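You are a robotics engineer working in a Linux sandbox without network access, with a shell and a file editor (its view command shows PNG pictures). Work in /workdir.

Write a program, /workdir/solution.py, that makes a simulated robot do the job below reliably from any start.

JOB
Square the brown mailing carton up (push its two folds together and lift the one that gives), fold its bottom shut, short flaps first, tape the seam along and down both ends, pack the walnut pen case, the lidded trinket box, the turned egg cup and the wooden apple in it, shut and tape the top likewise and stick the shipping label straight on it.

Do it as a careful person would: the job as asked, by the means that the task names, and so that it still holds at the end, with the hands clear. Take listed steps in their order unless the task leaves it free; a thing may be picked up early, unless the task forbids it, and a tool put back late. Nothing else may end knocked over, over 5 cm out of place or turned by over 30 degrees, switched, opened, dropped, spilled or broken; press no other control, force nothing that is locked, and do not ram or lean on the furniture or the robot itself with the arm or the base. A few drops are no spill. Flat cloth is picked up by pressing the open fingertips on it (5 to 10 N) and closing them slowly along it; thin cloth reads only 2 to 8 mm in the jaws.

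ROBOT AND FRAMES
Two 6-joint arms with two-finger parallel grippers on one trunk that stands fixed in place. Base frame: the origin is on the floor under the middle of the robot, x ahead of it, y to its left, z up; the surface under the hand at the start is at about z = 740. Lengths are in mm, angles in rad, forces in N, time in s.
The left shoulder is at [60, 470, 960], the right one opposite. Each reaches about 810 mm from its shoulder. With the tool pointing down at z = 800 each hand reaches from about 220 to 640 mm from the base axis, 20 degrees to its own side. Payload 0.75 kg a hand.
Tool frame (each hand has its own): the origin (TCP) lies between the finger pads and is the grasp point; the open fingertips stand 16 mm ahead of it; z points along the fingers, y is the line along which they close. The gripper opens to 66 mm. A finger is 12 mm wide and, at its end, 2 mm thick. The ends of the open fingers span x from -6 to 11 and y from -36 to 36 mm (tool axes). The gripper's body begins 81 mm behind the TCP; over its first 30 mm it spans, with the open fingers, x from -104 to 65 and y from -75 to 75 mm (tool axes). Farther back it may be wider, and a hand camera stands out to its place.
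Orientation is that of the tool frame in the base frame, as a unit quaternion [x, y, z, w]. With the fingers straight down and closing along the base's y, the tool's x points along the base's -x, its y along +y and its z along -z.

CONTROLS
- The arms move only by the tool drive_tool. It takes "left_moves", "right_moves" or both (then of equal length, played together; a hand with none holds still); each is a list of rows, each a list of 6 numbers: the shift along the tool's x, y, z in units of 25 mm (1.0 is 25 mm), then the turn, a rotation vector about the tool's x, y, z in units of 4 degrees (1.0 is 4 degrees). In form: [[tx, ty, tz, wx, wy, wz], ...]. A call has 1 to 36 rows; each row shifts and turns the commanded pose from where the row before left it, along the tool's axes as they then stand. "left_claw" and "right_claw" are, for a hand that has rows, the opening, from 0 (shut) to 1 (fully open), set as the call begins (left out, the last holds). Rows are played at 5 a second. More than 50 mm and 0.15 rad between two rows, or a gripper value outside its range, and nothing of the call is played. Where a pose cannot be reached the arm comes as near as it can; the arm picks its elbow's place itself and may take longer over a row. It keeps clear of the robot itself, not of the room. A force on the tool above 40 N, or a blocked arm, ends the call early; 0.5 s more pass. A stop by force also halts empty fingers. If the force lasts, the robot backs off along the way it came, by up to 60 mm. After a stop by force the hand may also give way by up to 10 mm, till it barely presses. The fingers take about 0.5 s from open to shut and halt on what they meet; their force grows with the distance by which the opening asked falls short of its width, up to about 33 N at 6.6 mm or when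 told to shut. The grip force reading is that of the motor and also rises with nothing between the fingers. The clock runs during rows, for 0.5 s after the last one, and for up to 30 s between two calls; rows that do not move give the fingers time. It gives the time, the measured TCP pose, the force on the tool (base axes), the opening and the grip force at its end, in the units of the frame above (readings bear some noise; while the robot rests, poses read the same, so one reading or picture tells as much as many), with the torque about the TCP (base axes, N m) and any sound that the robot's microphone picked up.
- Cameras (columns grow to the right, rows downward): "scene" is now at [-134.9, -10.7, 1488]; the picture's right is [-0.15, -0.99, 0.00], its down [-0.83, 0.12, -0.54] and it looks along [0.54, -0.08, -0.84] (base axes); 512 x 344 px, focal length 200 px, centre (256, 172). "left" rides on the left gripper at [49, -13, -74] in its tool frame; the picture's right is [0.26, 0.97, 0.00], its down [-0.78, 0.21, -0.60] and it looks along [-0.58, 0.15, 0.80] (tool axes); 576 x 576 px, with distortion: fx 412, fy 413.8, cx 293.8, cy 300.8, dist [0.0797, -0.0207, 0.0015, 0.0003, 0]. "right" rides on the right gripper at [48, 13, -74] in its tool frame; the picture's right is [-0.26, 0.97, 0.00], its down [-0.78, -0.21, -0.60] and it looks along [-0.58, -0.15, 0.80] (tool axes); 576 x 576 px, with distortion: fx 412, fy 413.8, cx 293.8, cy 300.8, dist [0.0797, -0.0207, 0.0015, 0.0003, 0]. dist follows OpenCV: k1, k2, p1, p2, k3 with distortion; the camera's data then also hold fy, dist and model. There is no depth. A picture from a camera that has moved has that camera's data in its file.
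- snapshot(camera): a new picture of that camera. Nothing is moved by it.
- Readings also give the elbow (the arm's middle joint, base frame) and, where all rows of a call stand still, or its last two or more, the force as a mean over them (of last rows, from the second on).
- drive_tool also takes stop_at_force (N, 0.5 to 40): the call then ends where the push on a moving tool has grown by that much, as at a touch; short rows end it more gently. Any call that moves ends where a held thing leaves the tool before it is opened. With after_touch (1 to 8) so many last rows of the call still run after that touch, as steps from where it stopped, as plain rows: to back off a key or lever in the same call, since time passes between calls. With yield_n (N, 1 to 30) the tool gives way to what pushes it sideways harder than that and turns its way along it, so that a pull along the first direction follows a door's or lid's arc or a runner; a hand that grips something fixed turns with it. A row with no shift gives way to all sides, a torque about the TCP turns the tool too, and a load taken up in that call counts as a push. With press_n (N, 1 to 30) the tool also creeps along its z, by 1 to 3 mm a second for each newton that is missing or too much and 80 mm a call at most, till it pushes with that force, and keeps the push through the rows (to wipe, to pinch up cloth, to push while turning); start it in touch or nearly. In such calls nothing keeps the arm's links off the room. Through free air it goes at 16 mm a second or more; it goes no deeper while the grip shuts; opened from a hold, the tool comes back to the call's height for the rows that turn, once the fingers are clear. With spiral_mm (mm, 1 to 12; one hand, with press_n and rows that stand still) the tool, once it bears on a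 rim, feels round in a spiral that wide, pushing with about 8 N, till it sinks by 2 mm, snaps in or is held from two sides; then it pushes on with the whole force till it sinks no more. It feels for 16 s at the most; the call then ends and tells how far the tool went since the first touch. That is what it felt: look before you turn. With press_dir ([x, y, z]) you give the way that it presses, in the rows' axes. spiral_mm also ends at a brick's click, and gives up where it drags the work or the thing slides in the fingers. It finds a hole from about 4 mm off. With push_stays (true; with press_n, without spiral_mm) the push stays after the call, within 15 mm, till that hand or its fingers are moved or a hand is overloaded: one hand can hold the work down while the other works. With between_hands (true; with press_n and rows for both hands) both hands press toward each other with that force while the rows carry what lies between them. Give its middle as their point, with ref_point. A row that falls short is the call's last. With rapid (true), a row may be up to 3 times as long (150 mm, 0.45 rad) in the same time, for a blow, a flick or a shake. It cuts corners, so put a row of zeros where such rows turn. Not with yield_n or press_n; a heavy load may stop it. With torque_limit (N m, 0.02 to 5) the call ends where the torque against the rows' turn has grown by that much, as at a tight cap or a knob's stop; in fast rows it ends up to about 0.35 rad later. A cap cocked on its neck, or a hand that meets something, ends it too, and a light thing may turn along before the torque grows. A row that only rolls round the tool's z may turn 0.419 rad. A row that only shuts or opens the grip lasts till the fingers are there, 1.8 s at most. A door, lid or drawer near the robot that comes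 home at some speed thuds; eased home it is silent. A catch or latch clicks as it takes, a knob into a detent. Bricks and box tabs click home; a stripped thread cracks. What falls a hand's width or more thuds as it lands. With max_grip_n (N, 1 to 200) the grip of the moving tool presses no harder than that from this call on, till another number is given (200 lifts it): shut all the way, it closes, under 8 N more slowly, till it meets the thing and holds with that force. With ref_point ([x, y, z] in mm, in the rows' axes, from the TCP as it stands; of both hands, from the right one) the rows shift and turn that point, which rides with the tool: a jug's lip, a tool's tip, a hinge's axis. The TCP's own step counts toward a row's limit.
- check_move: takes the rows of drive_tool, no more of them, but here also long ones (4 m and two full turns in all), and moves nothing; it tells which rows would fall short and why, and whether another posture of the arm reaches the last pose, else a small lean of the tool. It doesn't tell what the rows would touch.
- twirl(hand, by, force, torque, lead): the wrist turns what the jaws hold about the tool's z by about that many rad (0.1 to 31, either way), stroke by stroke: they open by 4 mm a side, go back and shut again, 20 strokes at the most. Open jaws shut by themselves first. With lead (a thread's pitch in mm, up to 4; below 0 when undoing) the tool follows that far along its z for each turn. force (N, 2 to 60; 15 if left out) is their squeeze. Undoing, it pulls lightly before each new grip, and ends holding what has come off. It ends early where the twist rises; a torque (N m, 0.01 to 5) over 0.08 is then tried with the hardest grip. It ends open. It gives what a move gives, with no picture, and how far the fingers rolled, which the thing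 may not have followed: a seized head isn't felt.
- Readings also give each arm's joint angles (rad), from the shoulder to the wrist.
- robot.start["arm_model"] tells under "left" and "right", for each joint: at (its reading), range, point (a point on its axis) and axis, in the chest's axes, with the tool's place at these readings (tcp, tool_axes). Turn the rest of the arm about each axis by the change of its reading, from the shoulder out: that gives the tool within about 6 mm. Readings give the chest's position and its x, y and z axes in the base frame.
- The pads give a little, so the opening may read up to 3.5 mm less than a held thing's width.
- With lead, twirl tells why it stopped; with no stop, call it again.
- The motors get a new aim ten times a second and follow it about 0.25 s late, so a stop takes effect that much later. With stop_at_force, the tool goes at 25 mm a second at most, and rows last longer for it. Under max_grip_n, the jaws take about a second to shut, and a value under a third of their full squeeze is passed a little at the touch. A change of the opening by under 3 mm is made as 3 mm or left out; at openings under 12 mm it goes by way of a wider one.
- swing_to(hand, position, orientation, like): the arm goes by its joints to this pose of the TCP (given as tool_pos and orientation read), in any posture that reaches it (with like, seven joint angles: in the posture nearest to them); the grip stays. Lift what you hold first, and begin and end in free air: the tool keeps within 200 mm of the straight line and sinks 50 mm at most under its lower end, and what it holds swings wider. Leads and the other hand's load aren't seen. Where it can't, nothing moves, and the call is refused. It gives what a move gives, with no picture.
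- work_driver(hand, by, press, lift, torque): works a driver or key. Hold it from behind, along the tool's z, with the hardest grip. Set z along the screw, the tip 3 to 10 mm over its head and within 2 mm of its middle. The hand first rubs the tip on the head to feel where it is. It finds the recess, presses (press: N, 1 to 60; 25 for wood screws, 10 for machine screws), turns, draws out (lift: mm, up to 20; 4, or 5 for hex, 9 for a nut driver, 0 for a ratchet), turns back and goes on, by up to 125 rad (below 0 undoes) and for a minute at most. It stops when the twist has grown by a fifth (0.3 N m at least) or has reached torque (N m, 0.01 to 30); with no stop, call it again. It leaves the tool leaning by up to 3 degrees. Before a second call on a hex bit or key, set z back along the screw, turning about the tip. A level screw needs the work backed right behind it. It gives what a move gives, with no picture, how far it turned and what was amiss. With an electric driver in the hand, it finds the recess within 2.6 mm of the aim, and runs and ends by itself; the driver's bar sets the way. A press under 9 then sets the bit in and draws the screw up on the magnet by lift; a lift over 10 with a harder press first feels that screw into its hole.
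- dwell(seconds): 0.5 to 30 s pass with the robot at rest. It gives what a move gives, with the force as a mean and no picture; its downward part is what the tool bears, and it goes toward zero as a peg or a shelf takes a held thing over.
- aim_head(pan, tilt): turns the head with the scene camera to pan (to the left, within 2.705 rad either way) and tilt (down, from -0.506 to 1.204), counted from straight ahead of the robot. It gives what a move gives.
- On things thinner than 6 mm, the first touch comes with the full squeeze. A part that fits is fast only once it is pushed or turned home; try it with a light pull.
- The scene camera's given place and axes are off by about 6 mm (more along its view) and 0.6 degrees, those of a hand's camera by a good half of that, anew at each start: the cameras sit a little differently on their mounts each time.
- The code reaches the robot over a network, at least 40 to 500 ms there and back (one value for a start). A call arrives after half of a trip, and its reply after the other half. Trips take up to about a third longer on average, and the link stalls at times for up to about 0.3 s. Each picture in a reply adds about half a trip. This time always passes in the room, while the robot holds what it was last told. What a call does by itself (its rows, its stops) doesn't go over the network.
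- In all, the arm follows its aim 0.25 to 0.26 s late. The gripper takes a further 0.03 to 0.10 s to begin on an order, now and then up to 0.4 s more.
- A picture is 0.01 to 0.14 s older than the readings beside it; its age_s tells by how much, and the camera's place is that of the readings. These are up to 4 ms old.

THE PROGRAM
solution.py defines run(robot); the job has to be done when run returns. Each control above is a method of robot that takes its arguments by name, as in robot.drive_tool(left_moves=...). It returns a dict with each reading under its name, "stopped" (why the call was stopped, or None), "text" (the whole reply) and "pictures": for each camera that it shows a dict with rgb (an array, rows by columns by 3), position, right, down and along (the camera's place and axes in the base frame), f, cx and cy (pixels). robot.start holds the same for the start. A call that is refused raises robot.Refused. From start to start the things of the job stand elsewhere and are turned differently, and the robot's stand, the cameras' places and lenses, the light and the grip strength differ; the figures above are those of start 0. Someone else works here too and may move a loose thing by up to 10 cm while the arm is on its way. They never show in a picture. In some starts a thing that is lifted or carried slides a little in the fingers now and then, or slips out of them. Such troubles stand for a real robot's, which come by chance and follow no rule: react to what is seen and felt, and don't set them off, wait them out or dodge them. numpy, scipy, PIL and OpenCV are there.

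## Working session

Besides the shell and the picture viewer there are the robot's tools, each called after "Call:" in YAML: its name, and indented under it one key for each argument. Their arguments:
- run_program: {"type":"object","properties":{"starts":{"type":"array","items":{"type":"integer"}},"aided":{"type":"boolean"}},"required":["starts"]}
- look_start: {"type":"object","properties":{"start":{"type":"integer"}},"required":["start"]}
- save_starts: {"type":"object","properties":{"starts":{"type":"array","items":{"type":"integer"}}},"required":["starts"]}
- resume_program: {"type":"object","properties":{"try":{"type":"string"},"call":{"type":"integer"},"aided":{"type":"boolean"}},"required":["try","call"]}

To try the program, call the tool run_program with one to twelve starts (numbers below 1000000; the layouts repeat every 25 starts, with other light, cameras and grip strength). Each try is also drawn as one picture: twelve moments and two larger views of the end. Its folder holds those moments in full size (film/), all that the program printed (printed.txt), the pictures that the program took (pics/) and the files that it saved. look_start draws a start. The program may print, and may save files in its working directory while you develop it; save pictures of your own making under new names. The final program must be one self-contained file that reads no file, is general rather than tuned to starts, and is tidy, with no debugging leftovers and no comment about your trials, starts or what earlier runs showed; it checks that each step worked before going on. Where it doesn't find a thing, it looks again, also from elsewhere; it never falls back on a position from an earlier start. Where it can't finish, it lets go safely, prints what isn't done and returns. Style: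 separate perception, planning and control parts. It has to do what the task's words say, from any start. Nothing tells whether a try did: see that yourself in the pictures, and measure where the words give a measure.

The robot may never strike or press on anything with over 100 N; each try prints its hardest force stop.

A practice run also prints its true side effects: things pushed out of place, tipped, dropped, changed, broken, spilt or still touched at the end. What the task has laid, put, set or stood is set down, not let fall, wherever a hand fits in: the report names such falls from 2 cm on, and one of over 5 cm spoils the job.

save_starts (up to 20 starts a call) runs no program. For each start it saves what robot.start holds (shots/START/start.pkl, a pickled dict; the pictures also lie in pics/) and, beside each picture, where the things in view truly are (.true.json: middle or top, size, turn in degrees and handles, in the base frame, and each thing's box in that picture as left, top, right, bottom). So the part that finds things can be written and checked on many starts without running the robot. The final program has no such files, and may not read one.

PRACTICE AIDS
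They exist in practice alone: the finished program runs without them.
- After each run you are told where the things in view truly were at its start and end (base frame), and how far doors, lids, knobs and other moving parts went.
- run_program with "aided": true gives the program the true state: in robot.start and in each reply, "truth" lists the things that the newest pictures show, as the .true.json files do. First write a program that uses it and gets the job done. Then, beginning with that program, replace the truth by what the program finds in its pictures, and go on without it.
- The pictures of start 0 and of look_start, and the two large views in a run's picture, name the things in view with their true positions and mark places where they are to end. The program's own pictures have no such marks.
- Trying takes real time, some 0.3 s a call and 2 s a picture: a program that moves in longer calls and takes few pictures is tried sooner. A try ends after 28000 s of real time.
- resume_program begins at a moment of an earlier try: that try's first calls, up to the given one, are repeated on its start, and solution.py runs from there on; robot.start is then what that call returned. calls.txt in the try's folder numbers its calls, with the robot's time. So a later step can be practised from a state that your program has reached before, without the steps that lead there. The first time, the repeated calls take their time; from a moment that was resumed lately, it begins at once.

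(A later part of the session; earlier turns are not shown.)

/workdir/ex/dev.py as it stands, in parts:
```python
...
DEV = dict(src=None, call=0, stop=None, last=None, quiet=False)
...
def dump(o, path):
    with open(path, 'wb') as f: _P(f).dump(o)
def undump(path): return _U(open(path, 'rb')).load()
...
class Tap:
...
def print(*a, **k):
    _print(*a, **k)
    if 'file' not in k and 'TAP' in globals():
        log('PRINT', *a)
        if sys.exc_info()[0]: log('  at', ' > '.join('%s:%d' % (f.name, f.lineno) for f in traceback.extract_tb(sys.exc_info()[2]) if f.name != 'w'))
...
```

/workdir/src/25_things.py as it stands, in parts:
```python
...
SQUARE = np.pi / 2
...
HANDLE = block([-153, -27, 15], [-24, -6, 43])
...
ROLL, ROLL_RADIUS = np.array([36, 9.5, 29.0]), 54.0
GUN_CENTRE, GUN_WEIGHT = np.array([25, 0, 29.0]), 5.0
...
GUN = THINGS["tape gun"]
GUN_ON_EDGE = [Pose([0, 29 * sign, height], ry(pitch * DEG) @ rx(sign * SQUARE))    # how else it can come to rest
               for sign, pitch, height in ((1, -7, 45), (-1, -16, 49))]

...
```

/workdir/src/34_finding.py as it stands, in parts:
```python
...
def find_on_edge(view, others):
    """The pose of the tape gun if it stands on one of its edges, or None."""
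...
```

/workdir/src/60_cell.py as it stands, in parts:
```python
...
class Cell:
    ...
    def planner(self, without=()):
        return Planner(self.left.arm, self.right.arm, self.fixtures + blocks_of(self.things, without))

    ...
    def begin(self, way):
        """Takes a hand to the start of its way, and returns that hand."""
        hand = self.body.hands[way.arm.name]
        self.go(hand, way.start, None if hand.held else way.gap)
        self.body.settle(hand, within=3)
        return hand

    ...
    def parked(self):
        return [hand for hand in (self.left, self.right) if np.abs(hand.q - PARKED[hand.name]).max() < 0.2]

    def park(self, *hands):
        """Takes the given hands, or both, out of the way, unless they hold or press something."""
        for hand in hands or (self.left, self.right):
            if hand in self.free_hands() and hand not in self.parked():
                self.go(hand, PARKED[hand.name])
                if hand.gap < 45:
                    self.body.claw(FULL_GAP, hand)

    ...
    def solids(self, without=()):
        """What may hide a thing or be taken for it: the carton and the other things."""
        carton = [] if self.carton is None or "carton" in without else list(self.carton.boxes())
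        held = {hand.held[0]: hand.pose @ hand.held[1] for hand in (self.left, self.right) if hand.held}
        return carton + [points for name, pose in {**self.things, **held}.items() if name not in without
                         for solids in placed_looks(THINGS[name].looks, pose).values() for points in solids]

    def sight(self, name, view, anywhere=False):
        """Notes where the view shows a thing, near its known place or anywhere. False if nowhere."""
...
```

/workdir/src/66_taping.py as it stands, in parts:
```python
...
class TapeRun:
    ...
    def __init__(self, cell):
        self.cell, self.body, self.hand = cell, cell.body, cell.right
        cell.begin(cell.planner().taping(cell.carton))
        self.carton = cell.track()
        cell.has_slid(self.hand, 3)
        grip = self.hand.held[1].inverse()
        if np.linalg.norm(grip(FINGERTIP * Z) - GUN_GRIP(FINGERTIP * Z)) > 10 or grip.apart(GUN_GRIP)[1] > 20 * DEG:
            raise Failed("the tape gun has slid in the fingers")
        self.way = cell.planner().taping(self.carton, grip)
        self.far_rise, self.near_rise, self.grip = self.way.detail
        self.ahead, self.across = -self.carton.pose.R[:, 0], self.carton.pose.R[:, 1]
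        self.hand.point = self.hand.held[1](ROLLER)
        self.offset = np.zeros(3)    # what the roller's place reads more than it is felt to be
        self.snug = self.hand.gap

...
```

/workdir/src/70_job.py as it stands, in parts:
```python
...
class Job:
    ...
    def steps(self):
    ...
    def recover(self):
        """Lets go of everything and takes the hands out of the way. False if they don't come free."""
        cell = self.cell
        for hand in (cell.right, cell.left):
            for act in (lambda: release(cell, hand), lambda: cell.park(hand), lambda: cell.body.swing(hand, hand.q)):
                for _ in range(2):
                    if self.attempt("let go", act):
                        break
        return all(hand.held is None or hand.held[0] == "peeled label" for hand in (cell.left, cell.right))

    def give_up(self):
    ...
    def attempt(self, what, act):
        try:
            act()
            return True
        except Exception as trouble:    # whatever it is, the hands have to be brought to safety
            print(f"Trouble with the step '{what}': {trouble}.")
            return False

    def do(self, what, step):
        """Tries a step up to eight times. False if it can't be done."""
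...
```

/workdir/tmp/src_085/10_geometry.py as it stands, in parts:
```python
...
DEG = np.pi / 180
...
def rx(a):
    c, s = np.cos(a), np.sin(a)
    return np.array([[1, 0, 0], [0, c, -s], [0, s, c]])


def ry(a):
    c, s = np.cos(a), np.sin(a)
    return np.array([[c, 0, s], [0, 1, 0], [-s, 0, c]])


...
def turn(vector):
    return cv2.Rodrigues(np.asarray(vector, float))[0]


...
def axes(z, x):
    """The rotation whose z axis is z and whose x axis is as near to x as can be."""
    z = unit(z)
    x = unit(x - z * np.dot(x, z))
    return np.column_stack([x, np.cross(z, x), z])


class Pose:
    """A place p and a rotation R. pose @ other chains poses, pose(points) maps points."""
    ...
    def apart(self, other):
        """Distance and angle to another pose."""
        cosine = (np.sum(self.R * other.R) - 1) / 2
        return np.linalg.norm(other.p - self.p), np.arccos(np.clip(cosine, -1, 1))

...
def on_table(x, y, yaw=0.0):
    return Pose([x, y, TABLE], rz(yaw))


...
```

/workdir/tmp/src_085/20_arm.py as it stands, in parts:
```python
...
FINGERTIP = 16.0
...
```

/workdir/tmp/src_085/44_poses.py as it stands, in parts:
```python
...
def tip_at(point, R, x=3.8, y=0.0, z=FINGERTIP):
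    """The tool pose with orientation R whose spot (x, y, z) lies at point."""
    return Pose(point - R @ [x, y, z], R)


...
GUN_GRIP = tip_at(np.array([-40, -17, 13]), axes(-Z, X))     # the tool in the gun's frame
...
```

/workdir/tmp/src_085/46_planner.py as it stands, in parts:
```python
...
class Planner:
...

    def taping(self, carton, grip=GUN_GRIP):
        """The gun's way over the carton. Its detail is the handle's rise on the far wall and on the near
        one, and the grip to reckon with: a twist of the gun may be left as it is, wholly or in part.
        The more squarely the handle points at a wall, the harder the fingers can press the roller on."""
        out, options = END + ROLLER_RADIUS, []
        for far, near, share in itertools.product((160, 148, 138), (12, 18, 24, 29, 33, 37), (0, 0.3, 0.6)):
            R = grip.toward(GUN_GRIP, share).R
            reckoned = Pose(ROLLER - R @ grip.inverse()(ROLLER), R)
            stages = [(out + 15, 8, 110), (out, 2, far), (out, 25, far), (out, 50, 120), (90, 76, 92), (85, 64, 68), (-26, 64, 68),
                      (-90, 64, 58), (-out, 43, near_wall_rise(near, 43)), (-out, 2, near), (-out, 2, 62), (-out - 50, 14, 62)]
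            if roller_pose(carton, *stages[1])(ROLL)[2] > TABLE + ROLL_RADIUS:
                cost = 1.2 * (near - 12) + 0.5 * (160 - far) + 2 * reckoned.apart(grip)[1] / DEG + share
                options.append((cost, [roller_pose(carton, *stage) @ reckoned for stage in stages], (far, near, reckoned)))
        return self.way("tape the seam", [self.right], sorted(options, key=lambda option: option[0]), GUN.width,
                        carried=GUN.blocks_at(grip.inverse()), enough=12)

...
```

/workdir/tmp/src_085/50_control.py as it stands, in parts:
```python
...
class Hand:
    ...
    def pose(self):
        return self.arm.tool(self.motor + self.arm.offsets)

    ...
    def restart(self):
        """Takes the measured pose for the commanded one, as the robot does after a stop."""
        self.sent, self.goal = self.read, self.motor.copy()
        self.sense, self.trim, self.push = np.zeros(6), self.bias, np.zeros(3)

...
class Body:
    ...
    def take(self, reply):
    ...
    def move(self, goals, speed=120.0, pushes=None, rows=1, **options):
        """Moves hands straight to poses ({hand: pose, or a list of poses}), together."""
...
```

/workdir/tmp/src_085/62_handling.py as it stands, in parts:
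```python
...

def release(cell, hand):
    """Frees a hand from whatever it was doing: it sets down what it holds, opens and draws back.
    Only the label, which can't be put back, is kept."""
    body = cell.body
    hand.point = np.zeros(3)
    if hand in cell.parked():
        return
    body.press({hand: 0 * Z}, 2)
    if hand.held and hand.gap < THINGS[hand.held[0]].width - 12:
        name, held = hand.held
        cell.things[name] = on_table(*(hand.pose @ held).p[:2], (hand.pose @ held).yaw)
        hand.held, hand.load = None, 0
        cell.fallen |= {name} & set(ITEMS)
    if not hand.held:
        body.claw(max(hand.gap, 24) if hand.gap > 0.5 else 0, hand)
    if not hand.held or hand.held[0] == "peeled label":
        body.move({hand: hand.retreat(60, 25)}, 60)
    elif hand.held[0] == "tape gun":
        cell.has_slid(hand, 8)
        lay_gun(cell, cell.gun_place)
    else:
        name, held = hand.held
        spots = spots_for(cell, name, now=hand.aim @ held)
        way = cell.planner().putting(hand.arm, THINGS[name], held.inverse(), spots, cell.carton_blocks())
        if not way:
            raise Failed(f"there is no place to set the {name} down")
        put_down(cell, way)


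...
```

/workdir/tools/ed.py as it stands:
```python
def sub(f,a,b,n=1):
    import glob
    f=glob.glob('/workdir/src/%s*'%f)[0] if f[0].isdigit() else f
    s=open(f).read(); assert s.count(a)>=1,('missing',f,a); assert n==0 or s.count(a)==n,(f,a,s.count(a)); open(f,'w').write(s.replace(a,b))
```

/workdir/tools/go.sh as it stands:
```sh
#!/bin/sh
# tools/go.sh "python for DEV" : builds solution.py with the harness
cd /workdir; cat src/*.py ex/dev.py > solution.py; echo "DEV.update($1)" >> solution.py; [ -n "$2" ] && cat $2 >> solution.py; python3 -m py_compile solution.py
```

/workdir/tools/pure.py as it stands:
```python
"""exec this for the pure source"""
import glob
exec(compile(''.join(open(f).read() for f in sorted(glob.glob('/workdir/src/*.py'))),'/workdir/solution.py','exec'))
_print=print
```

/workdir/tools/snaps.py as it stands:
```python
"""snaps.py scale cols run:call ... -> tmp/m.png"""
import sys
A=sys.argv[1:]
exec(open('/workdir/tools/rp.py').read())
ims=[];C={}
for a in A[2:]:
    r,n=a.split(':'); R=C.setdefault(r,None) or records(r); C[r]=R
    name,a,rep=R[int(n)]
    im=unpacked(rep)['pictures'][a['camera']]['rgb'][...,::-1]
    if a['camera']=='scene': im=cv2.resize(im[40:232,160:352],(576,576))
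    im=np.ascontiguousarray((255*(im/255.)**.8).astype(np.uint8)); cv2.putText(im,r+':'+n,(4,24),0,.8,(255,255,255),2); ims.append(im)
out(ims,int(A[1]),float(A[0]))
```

```bash
cd /workdir && ls runs/085_start131/ | head -50; W=190 tools/lg.sh 085_131 925 1070 'STEP\|PRINT\|SIGHT\|HELD\|STOP' | head -70; sed -n 1,75p src/34_finding.py
```

```text
calls.txt
ck_00_0000.pkl
ck_01_0044.pkl
ck_02_0290.pkl
ck_03_0339.pkl
ck_04_0358.pkl
ck_05_0444.pkl
ck_06_0569.pkl
ck_07_0596.pkl
ck_08_0615.pkl
ck_09_0652.pkl
ck_10_0684.pkl
ck_11_0713.pkl
ck_12_0738.pkl
ck_13_0763.pkl
ck_14_0805.pkl
ck_15_0901.pkl
film
film.png
log.txt
parent.json
pics
printed.txt
rec.pkl
solution.py
931 SIGHT tape gun right True [ 436. -528.] 10 err [-2.5 1.2] 0.2 age 0 0.0s
935 SIGHT tape gun right False [ 436. -528.] 10 0.2s
946 HELD None 8.8s
953 HELD None 8.5s
956 HELD None 8.5s
966 HELD None 8.3s
969 HELD None 8.1s
979 HELD None 8.0s
982 HELD None 8.1s
986 PRINT Trouble with the step 'tape the top': the tape doesn't catch.
986 PRINT failed at call 986
989 HELD None 8.2s
994 HELD None 8.1s
1010 SIGHT tape gun None False [ 440.3 -526.6] 10 0.2s
1011 SIGHT tape gun None False [ 440.3 -526.6] 10 0.3s
1014 SIGHT tape gun right False [ 440.3 -526.6] 10 0.3s
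1016 SIGHT tape gun right False [ 440.3 -526.6] 10 0.3s
1018 SIGHT tape gun right False [ 440.3 -526.6] 10 0.3s
1020 SIGHT tape gun right False [ 440.3 -526.6] 10 0.3s
1022 SIGHT tape gun right False [ 440.3 -526.6] 10 0.3s
1026 SIGHT tape gun left False [ 440.3 -526.6] 10 0.2s
1030 SIGHT tape gun right False [ 440.3 -526.6] 10 0.2s
1032 SIGHT tape gun right False [ 440.3 -526.6] 10 0.2s
1034 SIGHT tape gun right False [ 440.3 -526.6] 10 0.2s
1036 SIGHT tape gun right False [ 440.3 -526.6] 10 0.3s
1040 SIGHT tape gun left False [ 440.3 -526.6] 10 0.2s
1043 SIGHT tape gun right False [ 440.3 -526.6] 10 0.3s
1046 SIGHT tape gun right False [ 440.3 -526.6] 10 0.2s
1048 SIGHT tape gun right False [ 440.3 -526.6] 10 0.2s
1051 SIGHT tape gun right False [ 440.3 -526.6] 10 0.3s
1055 SIGHT tape gun left False [ 440.3 -526.6] 10 0.2s
1058 SIGHT tape gun left False [ 440.3 -526.6] 10 0.2s
1061 SIGHT tape gun right False [ 440.3 -526.6] 10 0.2s
1064 SIGHT tape gun right False [ 440.3 -526.6] 10 0.2s
1066 SIGHT tape gun right False [ 440.3 -526.6] 10 0.3s
1066 PRINT Trouble with the step 'tape the top': the tape gun isn't to be seen.
1066 PRINT failed at call 1066
# ======================================================================================
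# Perception: finding things
# ======================================================================================

WORK_AREA = np.array([[120.0, -850.0], [760.0, 520.0]])


def placed_looks(looks, pose):
    return {colour: [pose(points) for points in solids] for colour, solids in looks.items()}


def mean_under(image, mask):
    """The image's mean under the mask, for each place of that."""
    return cv2.matchTemplate(image, np.float32(mask / max(mask.sum(), 1)), cv2.TM_CCORR)


def search(view, looks, guess, yaws, area, avoid, least_seen=0.6):
    """Yields, best first, the poses at which looks match the picture, and how well (up to 1). They
    differ from guess by a shift within area and a turn about the vertical by one of yaws. What
    is hidden doesn't count against a pose, as long as the share least_seen is in view."""
    points = guess(np.concatenate(sum(looks.values(), [])))
    z, extent = points[:, 2].mean(), np.linalg.norm(points - guess.p, axis=1).max()
    cell = np.clip(extent / 30, 2.0, 5.0)
    half = int((1.5 * extent + 20) / cell)
    low, high = np.array(area[0]) - half * cell, np.array(area[1]) + half * cell
    blocked, seen = view.from_above(avoid, z, low, high, cell)
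    seen = np.float32(seen & (blocked == 0))
    layers = {colour: seen * view.from_above(np.clip(2 * view.likeness(colour), -1, 1), z, low, high, cell)[0]
              for colour in looks}
    rim, matches = np.ones((2 * int(9 / cell) + 1,) * 2, np.uint8), []
    for yaw in yaws:
        match = 0
        for colour, solids in placed_looks(looks, Pose(guess.p, rz(yaw) @ guess.R)).items():
            rays = [points - view.pose.p for points in solids]
            shadows = [view.pose.p + ray * (z - view.pose.p[2]) / np.minimum(ray[:, 2:], -1) for ray in rays]
            inside = filled((2 * half + 1,) * 2, [(s - guess.p)[:, 1::-1] / cell + half for s in shadows])
            around = cv2.dilate(inside, rim, iterations=2) - cv2.dilate(inside, np.ones((3, 3)))
            within, without = (mean_under(layers[colour], mask)
                               / np.maximum(mean_under(seen, mask), least_seen) ** 0.7 for mask in (inside, around))
            match += np.minimum((within - without) / 2, np.minimum(within, -without) + 0.25) / len(looks)
        matches.append(match)
    best, turns = np.max(matches, axis=0), np.argmax(matches, axis=0)
    while best.max() > -1:
        peak = np.unravel_index(best.argmax(), best.shape)
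        yield Pose([*(area[0] + cell * np.array(peak)), guess.p[2]], rz(yaws[turns[peak]]) @ guess.R), best[peak]
        cv2.circle(best, (int(peak[1]), int(peak[0])), int(extent / cell), -1.0, -1)


def fit_outlines(views, model, start, spread, slack, others=()):
    """Fits the numbers x, of which model(x) gives looks, to the views. slack (mm) is how far
    the first guess may be off; others are solids whose neighbourhood is left out. Returns x,
    its uncertainty, and the share of the expected outline that was found in place."""
    start, avoid = np.r_[start, 0.0], [view.covered(others) for view in views]
    images, x = [{colour: view.likeness(colour) for colour in model(start[:-1])} for view in views], start
    for reach in (slack, slack / 2, slack / 4, 0):
        looks, outlines = model(x[:-1]), []
        middle = np.concatenate(sum(looks.values(), [])).mean(axis=0)
        for view, image, mask in zip(views, images, avoid):
            pixels = reach * view.focal[0] / np.linalg.norm(middle - view.pose.p) + (4 if view.hand else 2)
            noise = max(pixels / 4, 1.5 if view.hand else 0.5)
            outlines += [(Outline(view, solids, mask).snap(image[colour], pixels), colour, noise)
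                         for colour, solids in looks.items()]

        def misses(x):    # the last number is how much the head's blur shrinks an outline
            looks = model(x[:-1])
            return np.concatenate([(o.misses(looks[colour]) - x[-1] * (o.view.hand is None)) / noise
                                   for o, colour, noise in outlines])

        x, error = robust_fit(misses, x, [*spread, 1.0], 1.0, start, rounds=3)
    expected = sum(outline.expected for outline, _, _ in outlines)
    return x[:-1], error[:-1], np.sum(np.abs(misses(x)) < 2) / max(expected, 8)


def near(pose, distance):
    return pose.p[:2] + [[-distance], [distance]]
```

```bash
cd /workdir && cat src/44_poses.py | sed -n 1,60p; grep -n "def gun_lift" -A22 src/44_poses.py; cat src/50_control.py | sed -n 60,262p
```

```text
# ======================================================================================
# Planning: where the tool stands against the things (angles in degrees)
# ======================================================================================

WORK = Pose([366, -75, TABLE], rz(-48 * DEG))                    # where both hands reach the carton's bottom
PACKING = Pose([388, -83, TABLE], WORK.R)                        # and its top
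TIPPED = Pose([390, -130, TABLE], rz(-68 * DEG) @ rx(-SQUARE))   # where it lies while it is turned over
BESIDE = -250                                                    # right of this y, items are handy for packing
PARKED = {"left": np.array([0.11, -0.22, 1.5, 0.62, 1.78, -1.48]),       # out of the way, watching the carton
          "right": np.array([-0.4, -0.26, 1.53, 0.57, 2.0, -1.85])}
SIGNS = (1, -1)
SPREAD = np.array([-68, 0, -68, 0])                              # the flaps while the carton is packed
UPRIGHT = -9                                                     # the long ones before they are folded
UPRIGHT_GRIPS, ALL_GRIPS = (0, 8, 14, 20, 28), (0, 10, 20, 30, 40, 50)    # tilts of the tool

# The places in the carton, from its floor's middle. The gripper only fits in near the middle,
# so the last two items stand on the pen case.
SLOTS = {"pen case": (0, -9, 0), "trinket box": (0, 43, 0), "egg cup": (36, -9, 26), "apple": (-34, -9, 26)}


def open_carton():
    """The carton as it stands to be packed."""
    return Carton(WORK).folded(90).over().placed(PACKING).resting()


def at_work(carton):
    """The carton as it should stand for the work on its upper end."""
    return carton.placed(PACKING if carton.flaps[1, 0] > 1 else WORK).resting()


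def tipped(carton):
    """The standing carton once it is laid on its side, with its lower end as the one that is worked on."""
    return carton.placed(TIPPED).over().resting()


def has_strayed(carton, distance, angle):
    return np.any(np.array(at_work(carton).pose.apart(carton.pose)) > [distance, angle * DEG])


def slot(carton, name):
    """An item's place in the carton, as a list of goals (cost, pose)."""
    return [(0, carton.pose @ Pose(np.add(SLOTS[name], FLOOR * Z)))]


def tip_at(point, R, x=3.8, y=0.0, z=FINGERTIP):
    """The tool pose with orientation R whose spot (x, y, z) lies at point."""
    return Pose(point - R @ [x, y, z], R)


def edge_at(point, R, depth, sign=-1):
    """As tip_at, for the fingers' edge that faces sign * x, depth behind the tips."""
    return tip_at(point, R, 3.8 + sign * (4.6 + 0.36 * depth), z=FINGERTIP - depth)


def swung(place, by):
    """The flat carton's place once it has been turned by its right end."""
    return place.turned(by * Z, place(45 * X))


def stop_pose(place, lean, out=2, height=2):
135:def gun_lift(pose, grip, lean, swing, pull):
136-    """The tool's poses that come to the lying gun, leaning sideways by lean, and lift it. So that it
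137-    doesn't twist in the fingers, it is first rolled up on edge on its nose, and meanwhile swung to the
138-    right and pulled nearer. Backward, they lay it down, and the table rights a gun that droops."""
139-    tip, nose = grip(FINGERTIP * Z), Pose([150, -62, 0])
140-    droop = max(np.arctan2(grip.R[0, 2], -grip.R[2, 2]), 0)
141-    level = grip.turned(droop * Y, tip)
142-    on_edge = np.interp(-tip[0], [45, 110], [58, 76])
143-    first, leant = (pose @ level.turned(angle * DEG * X, tip) for angle in (1.4 * lean, lean))
144-    poses = [first.backed(110), leant]
145-    for pitch, roll, share in ((0, lean, 0), (4, lean + 10, 0.1), (11, 0.62 * on_edge, 0.55), (14, on_edge, 1)):
146-        gun = (pose @ Pose(-share * pull * X).turned(-share * swing * DEG * Z, ROLL) @ nose
147-               @ Pose(R=ry(pitch * DEG) @ rx(roll * DEG) @ ry(share * droop)) @ nose.inverse())
148-        poses.append(gun.shifted((TABLE - gun(GUN.skin)[:, 2].min()) * Z) @ level.toward(grip, share))
149-    return poses + [poses[-1].shifted(40 * Z)]
150-
151-
152-def roller_pose(carton, x, z, rise):
153-    """The gun's pose with its roller at (x, 0, z) of the carton, its handle rise above the carton's -x."""
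154-    R = carton.pose.R @ ry(rise * DEG) @ axes(-Y, X)
155-    return Pose(carton.pose([x, 0, z]) - R @ ROLLER, R)
156-
157-
        if that is given, the push is just that."""
        free = np.eye(3) if press is None else np.eye(3) - np.outer(unit(press), unit(press))
        values, ways = np.linalg.eigh(self.arm.stiffness(self.q, self.aim(self.point)))
        stiffness = ways * np.minimum(values, 0.8) @ ways.T
        push = free @ (self.push + 0.8 * stiffness @ free @ self.lag)
        push[:2] *= min(1, sideways / (np.linalg.norm(push[:2]) + 1e-9))
        push[2] = np.clip(push[2], -upright, upright)
        self.push = push if press is None else push + press

    def row(self, q, push=None):
        """The row that leads to true joint angles q, ahead of friction, push and load."""
        goal = q - self.arm.offsets
        step = goal - self.goal
        self.sense = np.clip(self.sense + step / (0.15 * DEG), -1, 1)
        self.trim = self.bias + (self.trim - self.bias) * np.exp(-np.abs(step) / (6 * DEG))
        self.goal, tool = goal, self.arm.tool(q)
        if push is not None:
            self.push = np.array(push, float)
        torques = self.arm.torques(q, self.push, tool(self.point))
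        if self.load:
            torques += self.arm.torques(q, self.load * Z, tool(self.held[1](GUN_CENTRE)))
        ahead, give = self.trim - self.arm.friction_lag(q, self.sense), torques / JOINT_STIFFNESS
        share = np.min((MOST_GIVE - ahead * np.sign(give)) / np.maximum(np.abs(give), 1e-6))
        command = goal + ahead + min(share, 1) * give
        target = self.arm.tool(np.clip(command, *(JOINT_RANGE + [0.01, -0.01]).T))
        distance, angle = self.sent.apart(target)
        target = self.sent.toward(target, min(1, 49 / max(distance, 1e-6), 0.147 / max(angle, 1e-6)))
        change, self.sent = self.sent.inverse() @ target, target
        return [*map(float, change.p / 25), *map(float, turn_vector(change.R) / (4 * DEG))]


class Body:
    """Moves the arms along true poses. Raises Failed where the robot stops them."""

    def __init__(self, robot):
        self.robot, self.sounds = robot, ""
        self.hands = {name: Hand(name) for name in HANDS}
        self.left, self.right = self.hands["left"], self.hands["right"]
        self.take(robot.start)
        for hand in self.hands.values():
            hand.restart()

    def take(self, reply):
        self.reply = reply
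        self.sounds += reply.get("heard") or ""
        for name, hand in self.hands.items():
            hand.read = Pose(reply[f"{name}_tool_pos"],
                             Rotation.from_quat(reply[f"{name}_orientation"]).as_matrix())
            rough = np.delete(np.array(reply[f"{name}_joint angles"], float), 2)
            fine = hand.arm.joints(hand.read, rough)
            agree = fine is not None and np.max(np.abs(fine - rough)) < 0.008
            hand.motor = fine if agree else rough
            hand.force = np.array(reply[f"{name}_force"], float)
            hand.gap = reply[f"{name}_finger_gap"]

    def follow(self, paths, claws=None, pushes=None, **options):
        """Plays joint paths ({hand: one set of angles a row}) together. pushes gives, for a
        hand, the force to exert at each row."""
        count = max(len(path) for path in paths.values())
        for first in range(0, count, 36):
            call = dict(options)
            for hand, path in paths.items():
                force = (pushes or {}).get(hand, [None])
                call[f"{hand.name}_moves"] = [
                    hand.row(path[min(k, len(path) - 1)], force[min(k, len(force) - 1)])
                    for k in range(first, min(first + 36, count))]
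                if claws and hand in claws:
                    call[f"{hand.name}_claw"] = float(np.clip(claws[hand] / FULL_GAP, 0, 1))
            self.take(self.robot.drive_tool(**call))
            if self.reply["stopped"] or "out of reach" in self.reply["text"]:
                for hand in paths:
                    hand.restart()
                raise Failed(f"a move was stopped ({self.reply['stopped'] or 'out of reach'})")

    def travel(self, hand, corners, speed=170.0, gap=None):
        """Goes through sets of joint angles. Rows can't lead through a straight wrist, so that
        stretch is made by the joints."""
        legs = [[corners[0]]]
        for a, b in zip(corners, corners[1:]):
            if a[4] * b[4] < 0:
                before, after = np.clip((a[4] + np.sign(a[4]) * np.array([-0.2, 0.2])) / (a[4] - b[4]), 0, 1)
                legs[-1].append(a + (b - a) * before)
                legs.append([a + (b - a) * after])
            legs[-1].append(b)
        for leg in legs:
            if leg is not legs[0]:
                self.swing(hand, leg[0])
            self.follow({hand: joint_path(hand.arm, leg, speed)}, None if gap is None else {hand: gap})

    def swing(self, hand, q):
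        goal = q - hand.arm.offsets
        target = hand.arm.tool(goal)
        self.take(self.robot.swing_to(
            hand=hand.name, position=target.p.tolist(), like=np.insert(goal, 2, 0.0).tolist(),
            orientation=Rotation.from_matrix(target.R).as_quat().tolist()))
        sense = np.sign(goal - hand.goal)
        hand.restart()
        if self.reply["stopped"] or np.max(np.abs(hand.motor - goal)) > 0.2:
            raise Failed(f"the {hand.name} arm did not swing through")
        hand.sent, hand.goal, hand.sense = target, goal, sense

    def move(self, goals, speed=120.0, pushes=None, rows=1, **options):
        """Moves hands straight to poses ({hand: pose, or a list of poses}), together."""
        ways = {hand: [hand.aim] + (way if isinstance(way, list) else [way])
                for hand, way in goals.items()}
        paths = straight_paths({hand: (hand.arm, hand.q, way) for hand, way in ways.items()}, speed, rows)
        ramps = {hand: np.linspace(hand.push, force, len(paths[hand]) + 1)[1:]
                 for hand, force in (pushes or {}).items()}
        self.follow(paths, pushes=ramps, **options)

    def press(self, pushes, rows=3):
        """Changes the forces that hands exert ({hand: force}) where they stand."""
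        self.move({hand: hand.aim for hand in pushes}, pushes=pushes, rows=rows)

    def bear_down(self, hand, force):
        """Presses down with a hand that nearly touches, till it reads that much more force."""
        free = hand.force[2]
        for _ in range(7):
            missing = force - (hand.force[2] - free)
            if missing < 0.25 * force:
                return
            self.press({hand: hand.push - missing * Z})
        raise Failed("the fingers find nothing to press on")

    def trace(self, goals, step=9.0, most=(12, 12), extra=1, gaps=None, press=None, astray=np.inf):
        """As move, but step by step, pushing as hard as it takes to stay on the way, within
        most (sideways and upright, N), and with the force press if that is given. extra more
        steps are spent at the end. gaps gives a hand's openings along the way. It gives up where
        a hand lags by more than astray."""
        ways = {hand: (hand.arm, hand.q, [hand.aim] + (way if isinstance(way, list) else [way]))
                for hand, way in goals.items()}
        paths = straight_paths(ways, step / (2 * ROW_TIME), spin=0.06)
        count = len(next(iter(paths.values())))
        for k in range(0, count + 2 * extra, 2):
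            for hand in goals:
                hand.lean_in(*most, press)
            claws = {hand: np.interp((k + 2) / count, np.linspace(0, 1, len(each)), each)
                     for hand, each in (gaps or {}).items()}
            self.follow({hand: path[k:k + 2] or path[-1:] for hand, path in paths.items()}, claws)
            if any(np.linalg.norm(hand.lag * [0.6, 0.6, 1]) > astray for hand in goals):
                raise Failed("a hand is held up")

    def settle(self, *hands, within=1.2):
        """Corrects the command until the free-moving hands read where they should be."""
        for attempt in range(4):
            if any(attempt > 1 and np.linalg.norm(hand.lag) > 9 or np.linalg.norm(hand.force) > 28 for hand in hands):
                raise Failed("a hand is held up")
            off = [hand for hand in hands if np.any(np.array(hand.pose.apart(hand.aim))
                                                    > [within, 0.6 * within * DEG])]
            if not off:
                break
            for hand in off:
                miss = hand.goal - hand.motor
                clear = np.abs(miss) > 0.08 * DEG
                gain = np.where(miss * hand.sense < 0, 0.4, 0.8) * clear    # less where a joint turns back
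                hand.sense = np.where(clear, np.sign(miss), hand.sense)
                hand.trim = np.clip(hand.trim + gain * miss, -3 * DEG, 3 * DEG)
            self.follow({hand: [hand.q] for hand in off})
        for hand in hands:
            hand.bias = np.clip(0.8 * hand.bias + 0.2 * hand.trim, -1.5 * DEG, 1.5 * DEG)

    def arrive(self, hand, pose, speed):
        """Moves a hand the last stretch to pose, on which its fingers are to meet nothing."""
        self.move({hand: pose}, speed)
        if hand.lag @ pose.R[:, 2] > 8:
            raise Failed("the fingers have met something")
        self.settle(hand)

    def claw(self, gap, *hands):
        self.follow({hand: [hand.q] * 4 for hand in hands}, dict.fromkeys(hands, gap))

    def wait(self, seconds):
        self.take(self.robot.dwell(seconds=seconds))

    def aim_head(self, pan, tilt):
        self.take(self.robot.aim_head(pan=pan, tilt=tilt))


class Eyes:
    """Takes pictures, corrected for what is known of each camera, with the robot masked out."""

    def __init__(self, body):
        self.body, self.gains, self.head_error = body, {}, Pose()

    def view(self, hand=None):
        """A view from a hand's camera, or from the head's."""
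        name = hand.name if hand else "scene"
        picture = self.body.robot.snapshot(camera=name)["pictures"][name]
        view = View(picture, hand and hand.name, hand and hand.motor.copy(), self.gains.get(name, 1.0))
        if hand:
            motor = hand.arm.joints(view.pose @ CAMERA_MOUNT[name].inverse(), hand.motor)
            if motor is not None and np.max(np.abs(motor - hand.motor)) < 0.03:
                view.motor = motor
            view.pose = camera_pose(hand.arm, view.motor)
            view.hide_fingers(view.pose @ hand.arm.mount.inverse(), hand.gap)
        else:
            view.pose = view.pose @ self.head_error
        for other in self.body.hands.values():
            if other is not hand:
                view.hide(other.balls())
        return view
```

```bash
cd /workdir && ls runs/085_start131/pics | tail -42 | tr '\n' ' '; python3 tmp/e131.py 2>&1 | tail -30; python3 tools/snaps.py 1 3 85_131:1011 85_131:1014 85_131:1016 85_131:1038 85_131:1055 85_131:1066
```

```text
812_right.json 812_right.png 848_scene.json 848_scene.png 849_left.json 849_left.png 850_right.json 850_right.png 851_scene.json 851_scene.png 852_left.json 852_left.png 853_right.json 853_right.png 888_scene.json 888_scene.png 911_scene.json 911_scene.png 931_scene.json 931_scene.png 951_scene.json 951_scene.png 952_left.json 952_left.png 971_scene.json 971_scene.png 972_right.json 972_right.png 976_right.json 976_right.png 980_right.json 980_right.png 989_scene.json 989_scene.png 990_scene.json 990_scene.png 991_left.json 991_left.png 997_scene.json 997_scene.png 998_left.json 998_left.png low -10.7 handle end -0.4 roll 4.8 roller -0.1 [-0.  0. 45.]
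low -3.6 handle end 12.6 roll -4.2 roller 124.7 [-0.  0. 49.]
1010_scene flat  482 -232 -23 m0.49  | edge  544 -280 -37 m0.10  | edge  543 -279 -30 m0.21
1013_scene flat  481 -231 -23 m0.49  | edge  541 -268 -33 m0.11  | edge  548 -275 -33 m0.21
1023_scene flat  483 -232 -18 m0.48  | edge  554 -272 -26 m0.11  | edge  545 -275 -31 m0.21
1026_scene flat  482 -232 -18 m0.48  | edge  541 -269 -29 m0.11  | edge  545 -275 -33 m0.21
1033_scene flat  490 -240 -14 m0.52  | edge  558 -281 -29 m0.18  | edge  558 -273 -30 m0.25
1038_scene flat  637 -723 -33 m0.02  | edge  639 -738 -28 m-0.04  | edge  604 -707 -28 m0.09
1055_scene flat  560 -547  -7 m0.28  | edge  534 -533  14 m0.98  | edge  535 -533   3 m0.64
1056_scene flat  559 -548  -9 m0.28  | edge  534 -533  14 m0.98  | edge  535 -533   4 m0.65
1059_right flat  521 -499  16 m0.45  | edge  537 -503 -89 m0.18  | edge  538 -535  87 m0.20
1061_right flat  515 -492  22 m0.25  | edge  522 -517  14 m0.54  | edge  540 -440  87 m0.18
1063_right flat  521 -514  12 m0.49  | edge  515 -495  25 m0.35  | edge  524 -538   9 m0.73Traceback (most recent call last):
  File "/workdir/tools/snaps.py", line 9, in <module>
    im=unpacked(rep)['pictures'][a['camera']]['rgb'][...,::-1]
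                                 ~^^^^^^^^^^
KeyError: 'camera'
```

```bash
cd /workdir && python3 tools/snaps.py 1 3 85_131:1011 85_131:1014 85_131:1016 85_131:1018 85_131:1020 85_131:1022
```

```text
(no output)
```

View /workdir/tmp/m.png

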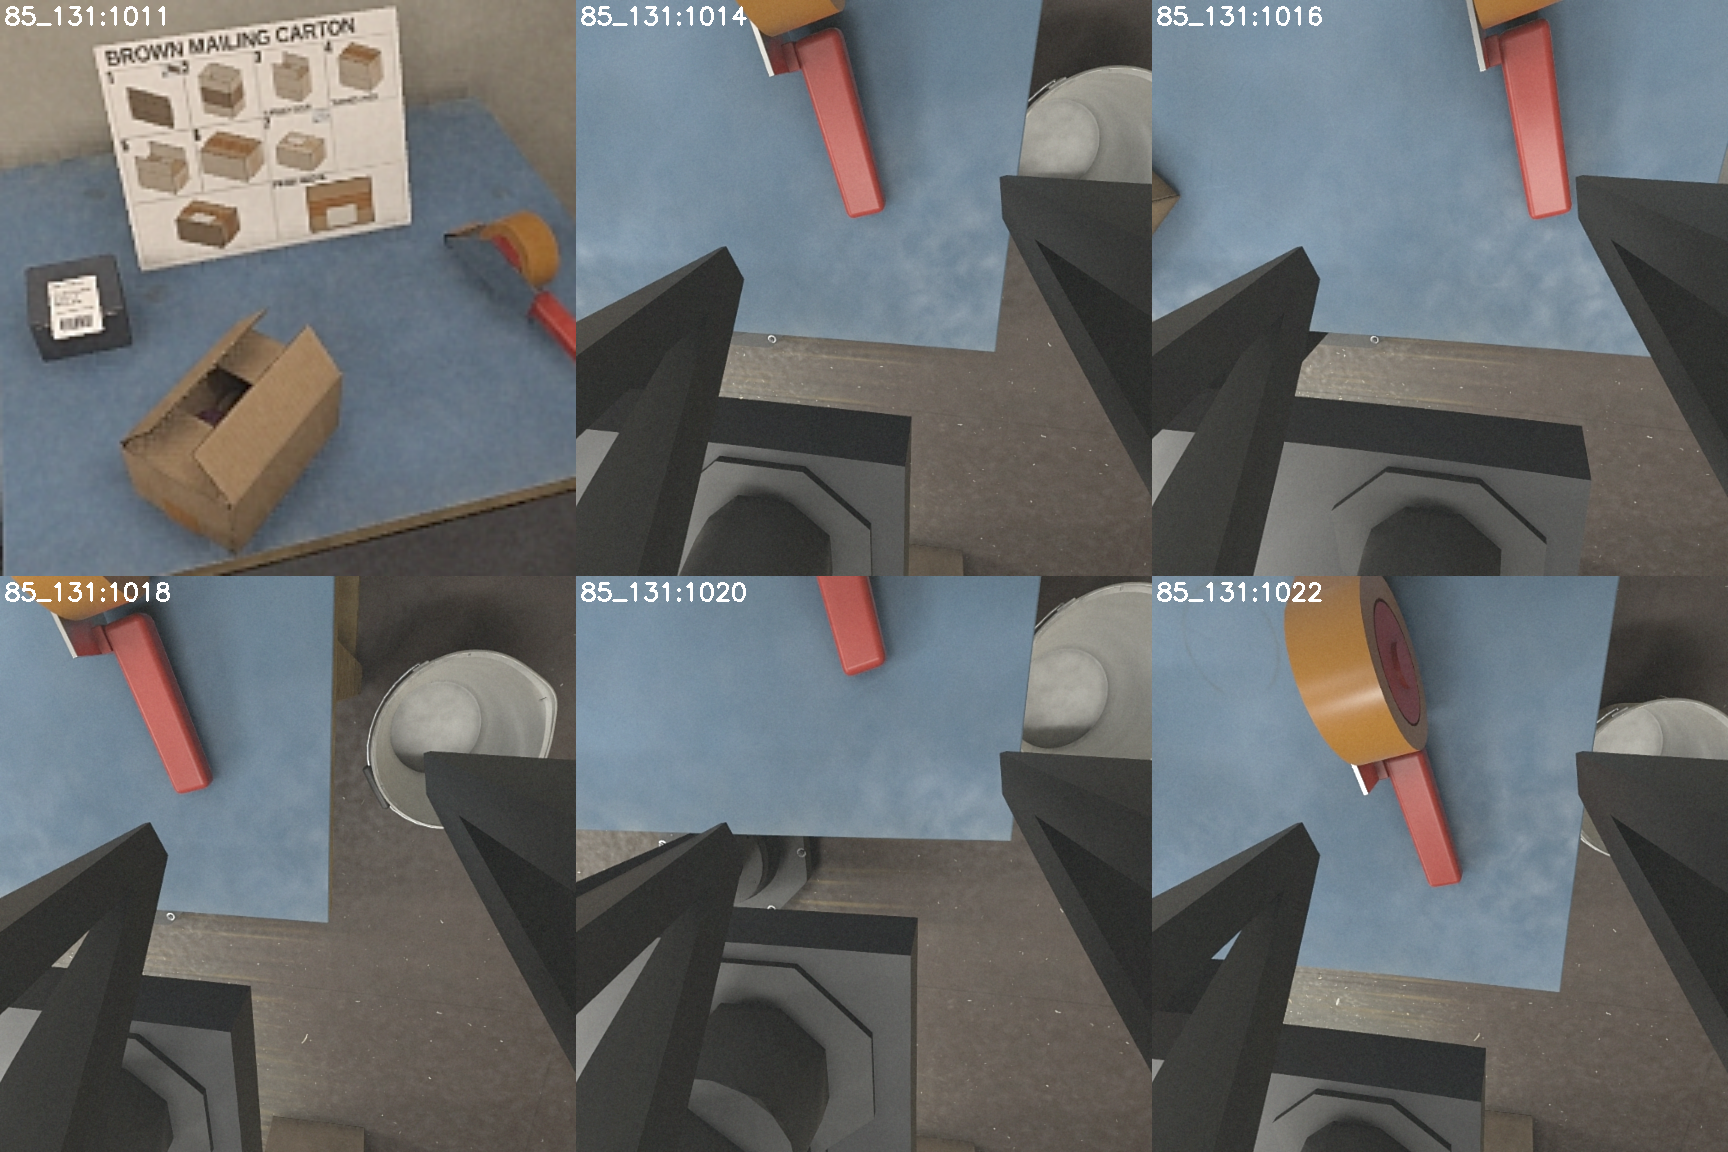

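```bash
cd /workdir && cat > tmp/t.py <<'E'
exec(open('/workdir/tools/pure.py').read())
for pitch in range(-24,-15):
    r=Pose([0,-29,49],ry(pitch*DEG)@rx(-SQUARE))
    print(pitch,'handle end',r(HANDLE.corners)[:,2].min().round(1),'roll',(r(ROLL)[2]-54).round(1), r(GUN_CENTRE)[0].round(1), r(ROLL)[0].round(1))
E
python3 tmp/t.py; cat tools/ed.py; grep -n "^def axes" -A8 src/10_geometry.py; grep -n "def yaw" -B1 -A4 src/10_geometry.py; grep -n "def restart" -A14 src/50_control.py
```

```text
-24 handle end -7.7 roll 1.0 22.8 36.8
-23 handle end -5.3 roll 0.3 23.0 36.9
-22 handle end -2.8 roll -0.3 23.2 36.9
-21 handle end -0.2 roll -1.0 23.3 37.0
-20 handle end 2.3 roll -1.6 23.5 37.1
-19 handle end 4.9 roll -2.3 23.6 37.1
-18 handle end 7.4 roll -2.9 23.8 37.2
-17 handle end 10.0 roll -3.6 23.9 37.2
-16 handle end 12.6 roll -4.2 24.0 37.2
def sub(f,a,b,n=1):
    import glob
    f=glob.glob('/workdir/src/%s*'%f)[0] if f[0].isdigit() else f
    s=open(f).read(); assert s.count(a)>=1,('missing',f,a); assert n==0 or s.count(a)==n,(f,a,s.count(a)); open(f,'w').write(s.replace(a,b))
58:def axes(z, x):
59-    """The rotation whose z axis is z and whose x axis is as near to x as can be."""
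60-    z = unit(z)
61-    x = unit(x - z * np.dot(x, z))
62-    return np.column_stack([x, np.cross(z, x), z])
63-
64-
65-class Pose:
66-    """A place p and a rotation R. pose @ other chains poses, pose(points) maps points."""
101-    @property
102:    def yaw(self):
103-        return np.arctan2(self.R[1, 0], self.R[0, 0])
104-
105-
106-def on_table(x, y, yaw=0.0):
43:    def restart(self):
44-        """Takes the measured pose for the commanded one, as the robot does after a stop."""
45-        self.sent, self.goal = self.read, self.motor.copy()
46-        self.sense, self.trim, self.push = np.zeros(6), self.bias, np.zeros(3)
47-
48-    @property
49-    def lag(self):
50-        return self.aim(self.point) - self.pose(self.point)
51-
52-    def retreat(self, by, rise=0):
53-        """The pose that far back along the fingers and higher by rise, or as nearly so as the arm reaches."""
54-        poses = (self.aim.backed(back * by).shifted(up * by * Z)
55-                 for back, up in ((1, rise / by), (1, 0), (0.7, 0), (0.4, 0.4), (0, 0.7), (0.4, 0), (0, 0.3)))
56-        return next((pose for pose in poses if self.arm.spare(self.arm.joints(pose, self.q)) > 0), self.aim)
57-
```

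```bash
cd /workdir && cat > tmp/t.py <<'E'
exec(open('tools/ed.py').read())
sub('25','((1, -7, 45), (-1, -16, 49))]','((1, -7, 45), (-1, -21, 50))]')
sub('46','''    def taping(self, carton, grip=GUN_GRIP):''','''    def toppling(self, pose):
        """The stroke of shut fingers that pushes the gun, which stands on edge at pose, over on its side."""
        high, over = pose(ROLL) + 32 * Z, -pose.R[:, 2]
        options = [(0.3 * abs(tilt), [tip_at(high + along * over + up * Z, turn(tilt * DEG * pose.R[:, 0]) @ axes(-Z, facing))
                                      for along, up in ((-55, 60), (-55, 0), (40, 0), (40, 60))], None)
                   for tilt in (0, 15, -15) for facing in (over, -over, pose.R[:, 0], -pose.R[:, 0])]
        return self.way("lay the tape gun flat", [self.right], options, 0)

    def taping(self, carton, grip=GUN_GRIP):''')
sub('62','''def release(cell, hand):''','''def topple_gun(cell):
    """Pushes the gun over on its side if it has come to stand on edge."""
    view = cell.eyes.view()
    standing = not cell.sight("tape gun", view, anywhere=True) and find_on_edge(view, cell.solids(["tape gun"]))
    if standing:
        cell.things["tape gun"] = standing
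        way = cell.planner(["tape gun"]).toppling(standing)
        cell.body.move({cell.begin(way): way[1:]}, 40)
        cell.things["tape gun"] = on_table(*standing(-45 * Z)[:2], standing.yaw)
        cell.park()


def release(cell, hand):''')
sub('70','''                        break
        return all(hand.held is None''','''                        break
        if "tape gun" in cell.things and len(cell.parked()) == 2:
            self.attempt("lay the tape gun flat", lambda: topple_gun(cell))
        return all(hand.held is None''')
sub('66','''        if np.linalg.norm(grip(FINGERTIP * Z) - GUN_GRIP(FINGERTIP * Z)) > 10 or grip.apart(GUN_GRIP)[1] > 20 * DEG:
''','''        if (np.linalg.norm(grip(FINGERTIP * Z) - GUN_GRIP(FINGERTIP * Z)) > 10 or grip.apart(GUN_GRIP)[1] > 20 * DEG
                or self.hand.gap > GUN.width + 5.5):
''')
E
python3 tmp/t.py; for d in runs/08[2-5]_start*; do grep -B400 -m2 'WAY tape the seam' $d/log.txt >/dev/null; awk '/HELD/{print g} /\| r /{g=$NF}' $d/log.txt | head -20 | tr '\n' ' '; echo; done | tr ' ' '\n' | grep . | sort -n | tail -22 | tr '\n' ' '
cat > tmp/x131.py <<'E'
def run(robot):
    global TAP, JOB
    json.dump(dict(src=None, call=0), open('parent.json', 'w'))
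    TAP = Tap(robot, None)
    what, JOB, TAP.T, TAP.W, TAP.t = undump('/workdir/runs/085_start131/ck_15_0901.pkl')
    body = JOB.cell.body; body.take(robot.start)
    for h in body.hands.values(): h.restart()
    DEV['tries'] = 5
    try:
        JOB.recover()
        print(JOB.do(what, dict(JOB.steps())[what]))
    except Ended: pass
E
tools/go.sh "tries=5" tmp/x131.py; tail -3 runs/085_start131/calls.txt | cut -c1-200; grep -n snapshot runs/085_start131/calls.txt | tail -24 | cut -c1-100 | head -5
```

```text
22.1 22.3 22.4 22.4 22.4 22.4 22.5 22.5 22.6 22.7 22.7 22.8 22.9 22.9 25.4 25.4 25.5 25.5 25.6 27.3 27.6 27.7 1444 3010.3 s drive_tool
1445 3011.2 s swing_to
1446 3012.2 s swing_to
1375:1375 2819.4 s snapshot
1377:1377 2822.3 s snapshot
1385:1385 2839.2 s snapshot
1386:1386 2839.7 s snapshot
1389:1389 2849.9 s snapshot
```

```bash
cd /workdir && sed -n '1050,1062p' runs/085_start131/calls.txt; grep -n "^10[01][0-9] " runs/085_start131/log.txt | cut -c1-150 | tail -16; head -3 runs/085_start131/calls.txt; tail -2 runs/085_start131/log.txt | cut -c1-150
```

```text
1050 1902.8 s drive_tool
1051 1903.0 s snapshot
1052 1911.3 s drive_tool
1053 1912.9 s drive_tool
1054 1917.1 s drive_tool
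1055 1917.3 s snapshot
1056 1925.6 s drive_tool
1057 1927.3 s drive_tool
1058 1927.5 s snapshot
1059 1935.2 s drive_tool
1060 1939.3 s drive_tool
1061 1939.5 s snapshot
1062 1947.8 s drive_tool
1280:1007 t1794 park:2173<attempt:3201 | l [ 331.   324.6 1190.3] lag [ 1.1  1.2 -2.6] F [4 0 2] push [0. 0. 0.] gap 33.5
1281:1008 t1796 claw:2077<park:2175 | l [ 330.7  324.6 1190.3] lag [ 1.4  1.2 -2.6] F [ 3 -1  0] push [0. 0. 0.] gap 65.7
1282:1010 snap scene 
1283:1010 SIGHT tape gun None False [ 440.3 -526.6] 10  0.2s
1284:1011 snap scene 
1285:1011 SIGHT tape gun None False [ 440.3 -526.6] 10  0.3s
1286:1013 t1807 begin:2154<look_at:2240 | r [ 423.1 -614.7 1022.1] lag [ 1.2 -1.2  1.6] F [0 1 2] push [0. 0. 0.] gap 65.7
1287:1014 snap right 
1288:1014 SIGHT tape gun right False [ 440.3 -526.6] 10  0.3s
1289:1015 t1810 begin:2154<look_at:2240 | r [ 426.  -524.2 1022.5] lag [ 1.3 -1.3  1.4] F [ 1 -1  0] push [0. 0. 0.] gap 65.7
1290:1016 snap right btf=39 rtf=86 rw=89
1291:1016 SIGHT tape gun right False [ 440.3 -526.6] 10  0.3s
1292:1017 t1813 begin:2154<look_at:2240 | r [ 421.2 -704.3 1021.9] lag [ 1.  -1.8  1.5] F [-1  1  0] push [0. 0. 0.] gap 65.7
1293:1018 snap right 
1294:1018 SIGHT tape gun right False [ 440.3 -526.6] 10  0.3s
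1295:1019 t1816 begin:2154<look_at:2240 | r [ 315.7 -614.  1021.4] lag [ 1.5 -2.2  0.7] F [ 1 -2  1] push [0. 0. 0.] gap 65.7
1 5.0 s drive_tool
2 6.2 s aim_head
3 6.4 s snapshot
1444 t3010 park:2173<attempt:3201 | r [ 312.4 -470.6 1186.1] lag [ 0.6 -0.  -2.5] F [ 0  0 -3] push [0. 0. 0.] gap 65.7
1446 PRINT Not done from tape the top call 1446
```

Call:
resume_program:
  try: "085_start131"
  call: 1009
  aided: true

```text
start 131: the program ran to its end; ended at 2658 s after 313 calls; force stops 0; side effects: none; picture: runs/086_start131/film.png
truly, at the start (base frame, mm): brown mailing carton middle [405.0, -150.0, 742.0], turned -90.0 degrees; walnut pen case middle [634.0, -157.0, 753.0], turned -132.0 degrees; brown mailing carton inside top [360.0, -150.0, 813.0], turned -90.0 degrees; lidded trinket box middle [290.0, 33.0, 761.0], turned 28.0 degrees; turned egg cup middle [325.0, 128.0, 761.0], turned 39.0 degrees; wooden apple middle [458.0, 154.0, 760.0], turned 101.0 degrees; shipping label middle [598.0, 80.0, 815.0], turned -90.0 degrees; brown mailing carton left wall middle [405.0, -115.0, 748.0], turned to 2.0 degrees (shut 90.0, open 0.0); brown mailing carton front bottom flap middle [319.0, -150.0, 742.0], turned to 0.0 degrees (shut 90.0, open 0.0); brown mailing carton left bottom flap middle [323.0, -115.0, 748.0], turned to 0.0 degrees (shut 90.0, open 0.0); brown mailing carton back wall middle [405.0, -290.0, 751.0], turned to 178.0 degrees (shut 90.0, open 0.0); brown mailing carton back bottom flap middle [319.0, -290.0, 751.0], turned to 0.0 degrees (shut 90.0, open 0.0); brown mailing carton front top flap middle [491.0, -150.0, 742.0], turned to 0.0 degrees (shut 90.0, open 0.0); brown mailing carton left top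 flap middle [487.0, -115.0, 748.0], turned to 0.0 degrees (shut 90.0, open 0.0); brown mailing carton back top flap middle [491.0, -290.0, 751.0], turned to 0.0 degrees (shut 90.0, open 0.0); label feeder middle [631.0, 80.0, 777.0], turned -90.0 degrees
truly, at the end (base frame, mm): brown mailing carton middle [419.0, -33.0, 792.0], turned -48.0 degrees; lidded trinket box middle [397.0, -54.0, 765.0], turned -126.0 degrees; shipping label middle [598.0, 80.0, 815.0], turned -90.0 degrees; red tape gun middle [522.0, -524.0, 786.0], turned 14.0 degrees
truly, parts that move: brown mailing carton left wall turns from 90 (shut) to 0 (open) degrees: 2 at the start, 2 to 135 on the way, 89.3 at the end; brown mailing carton front bottom flap turns from 90 (shut) to 0 (open) degrees: 0 at the start, -2.2 to 90.3 on the way, 90 at the end; brown mailing carton left bottom flap turns from 90 (shut) to 0 (open) degrees: 0 at the start, 0 to 100.1 on the way, 89.7 at the end; brown mailing carton back wall turns from 90 (shut) to 0 (open) degrees: 178 at the start, 45 to 178 on the way, 90.7 at the end; brown mailing carton back bottom flap turns from 90 (shut) to 0 (open) degrees: 0 at the start, -1.8 to 90.3 on the way, 90 at the end; brown mailing carton front top flap turns from 90 (shut) to 0 (open) degrees: 0 at the start, -115.3 to 90.3 on the way, 42 at the end; brown mailing carton left top flap turns from 90 (shut) to 0 (open) degrees: 0 at the start, 0 to 98.4 on the way, 86.5 at the end; brown mailing carton back top flap turns from 90 (shut) to 0 (open) degrees: 0 at the start, -122.5 to 90.3 on the way, 38.9 at the end
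failed at call 0
Trouble with the step 'tape the top': the tape gun isn't to be seen.
failed at call 60
Trouble with the step 'tape the top': the tape gun isn't to be seen.
failed at call 124
Trouble with the step 'tape the top': the tape gun isn't to be seen.
failed at call 186
Trouble with the step 'tape the top': the tape gun isn't to be seen.
failed at call 251
Trouble with the step 'tape the top': the tape gun isn't to be seen.
failed at call 313
```

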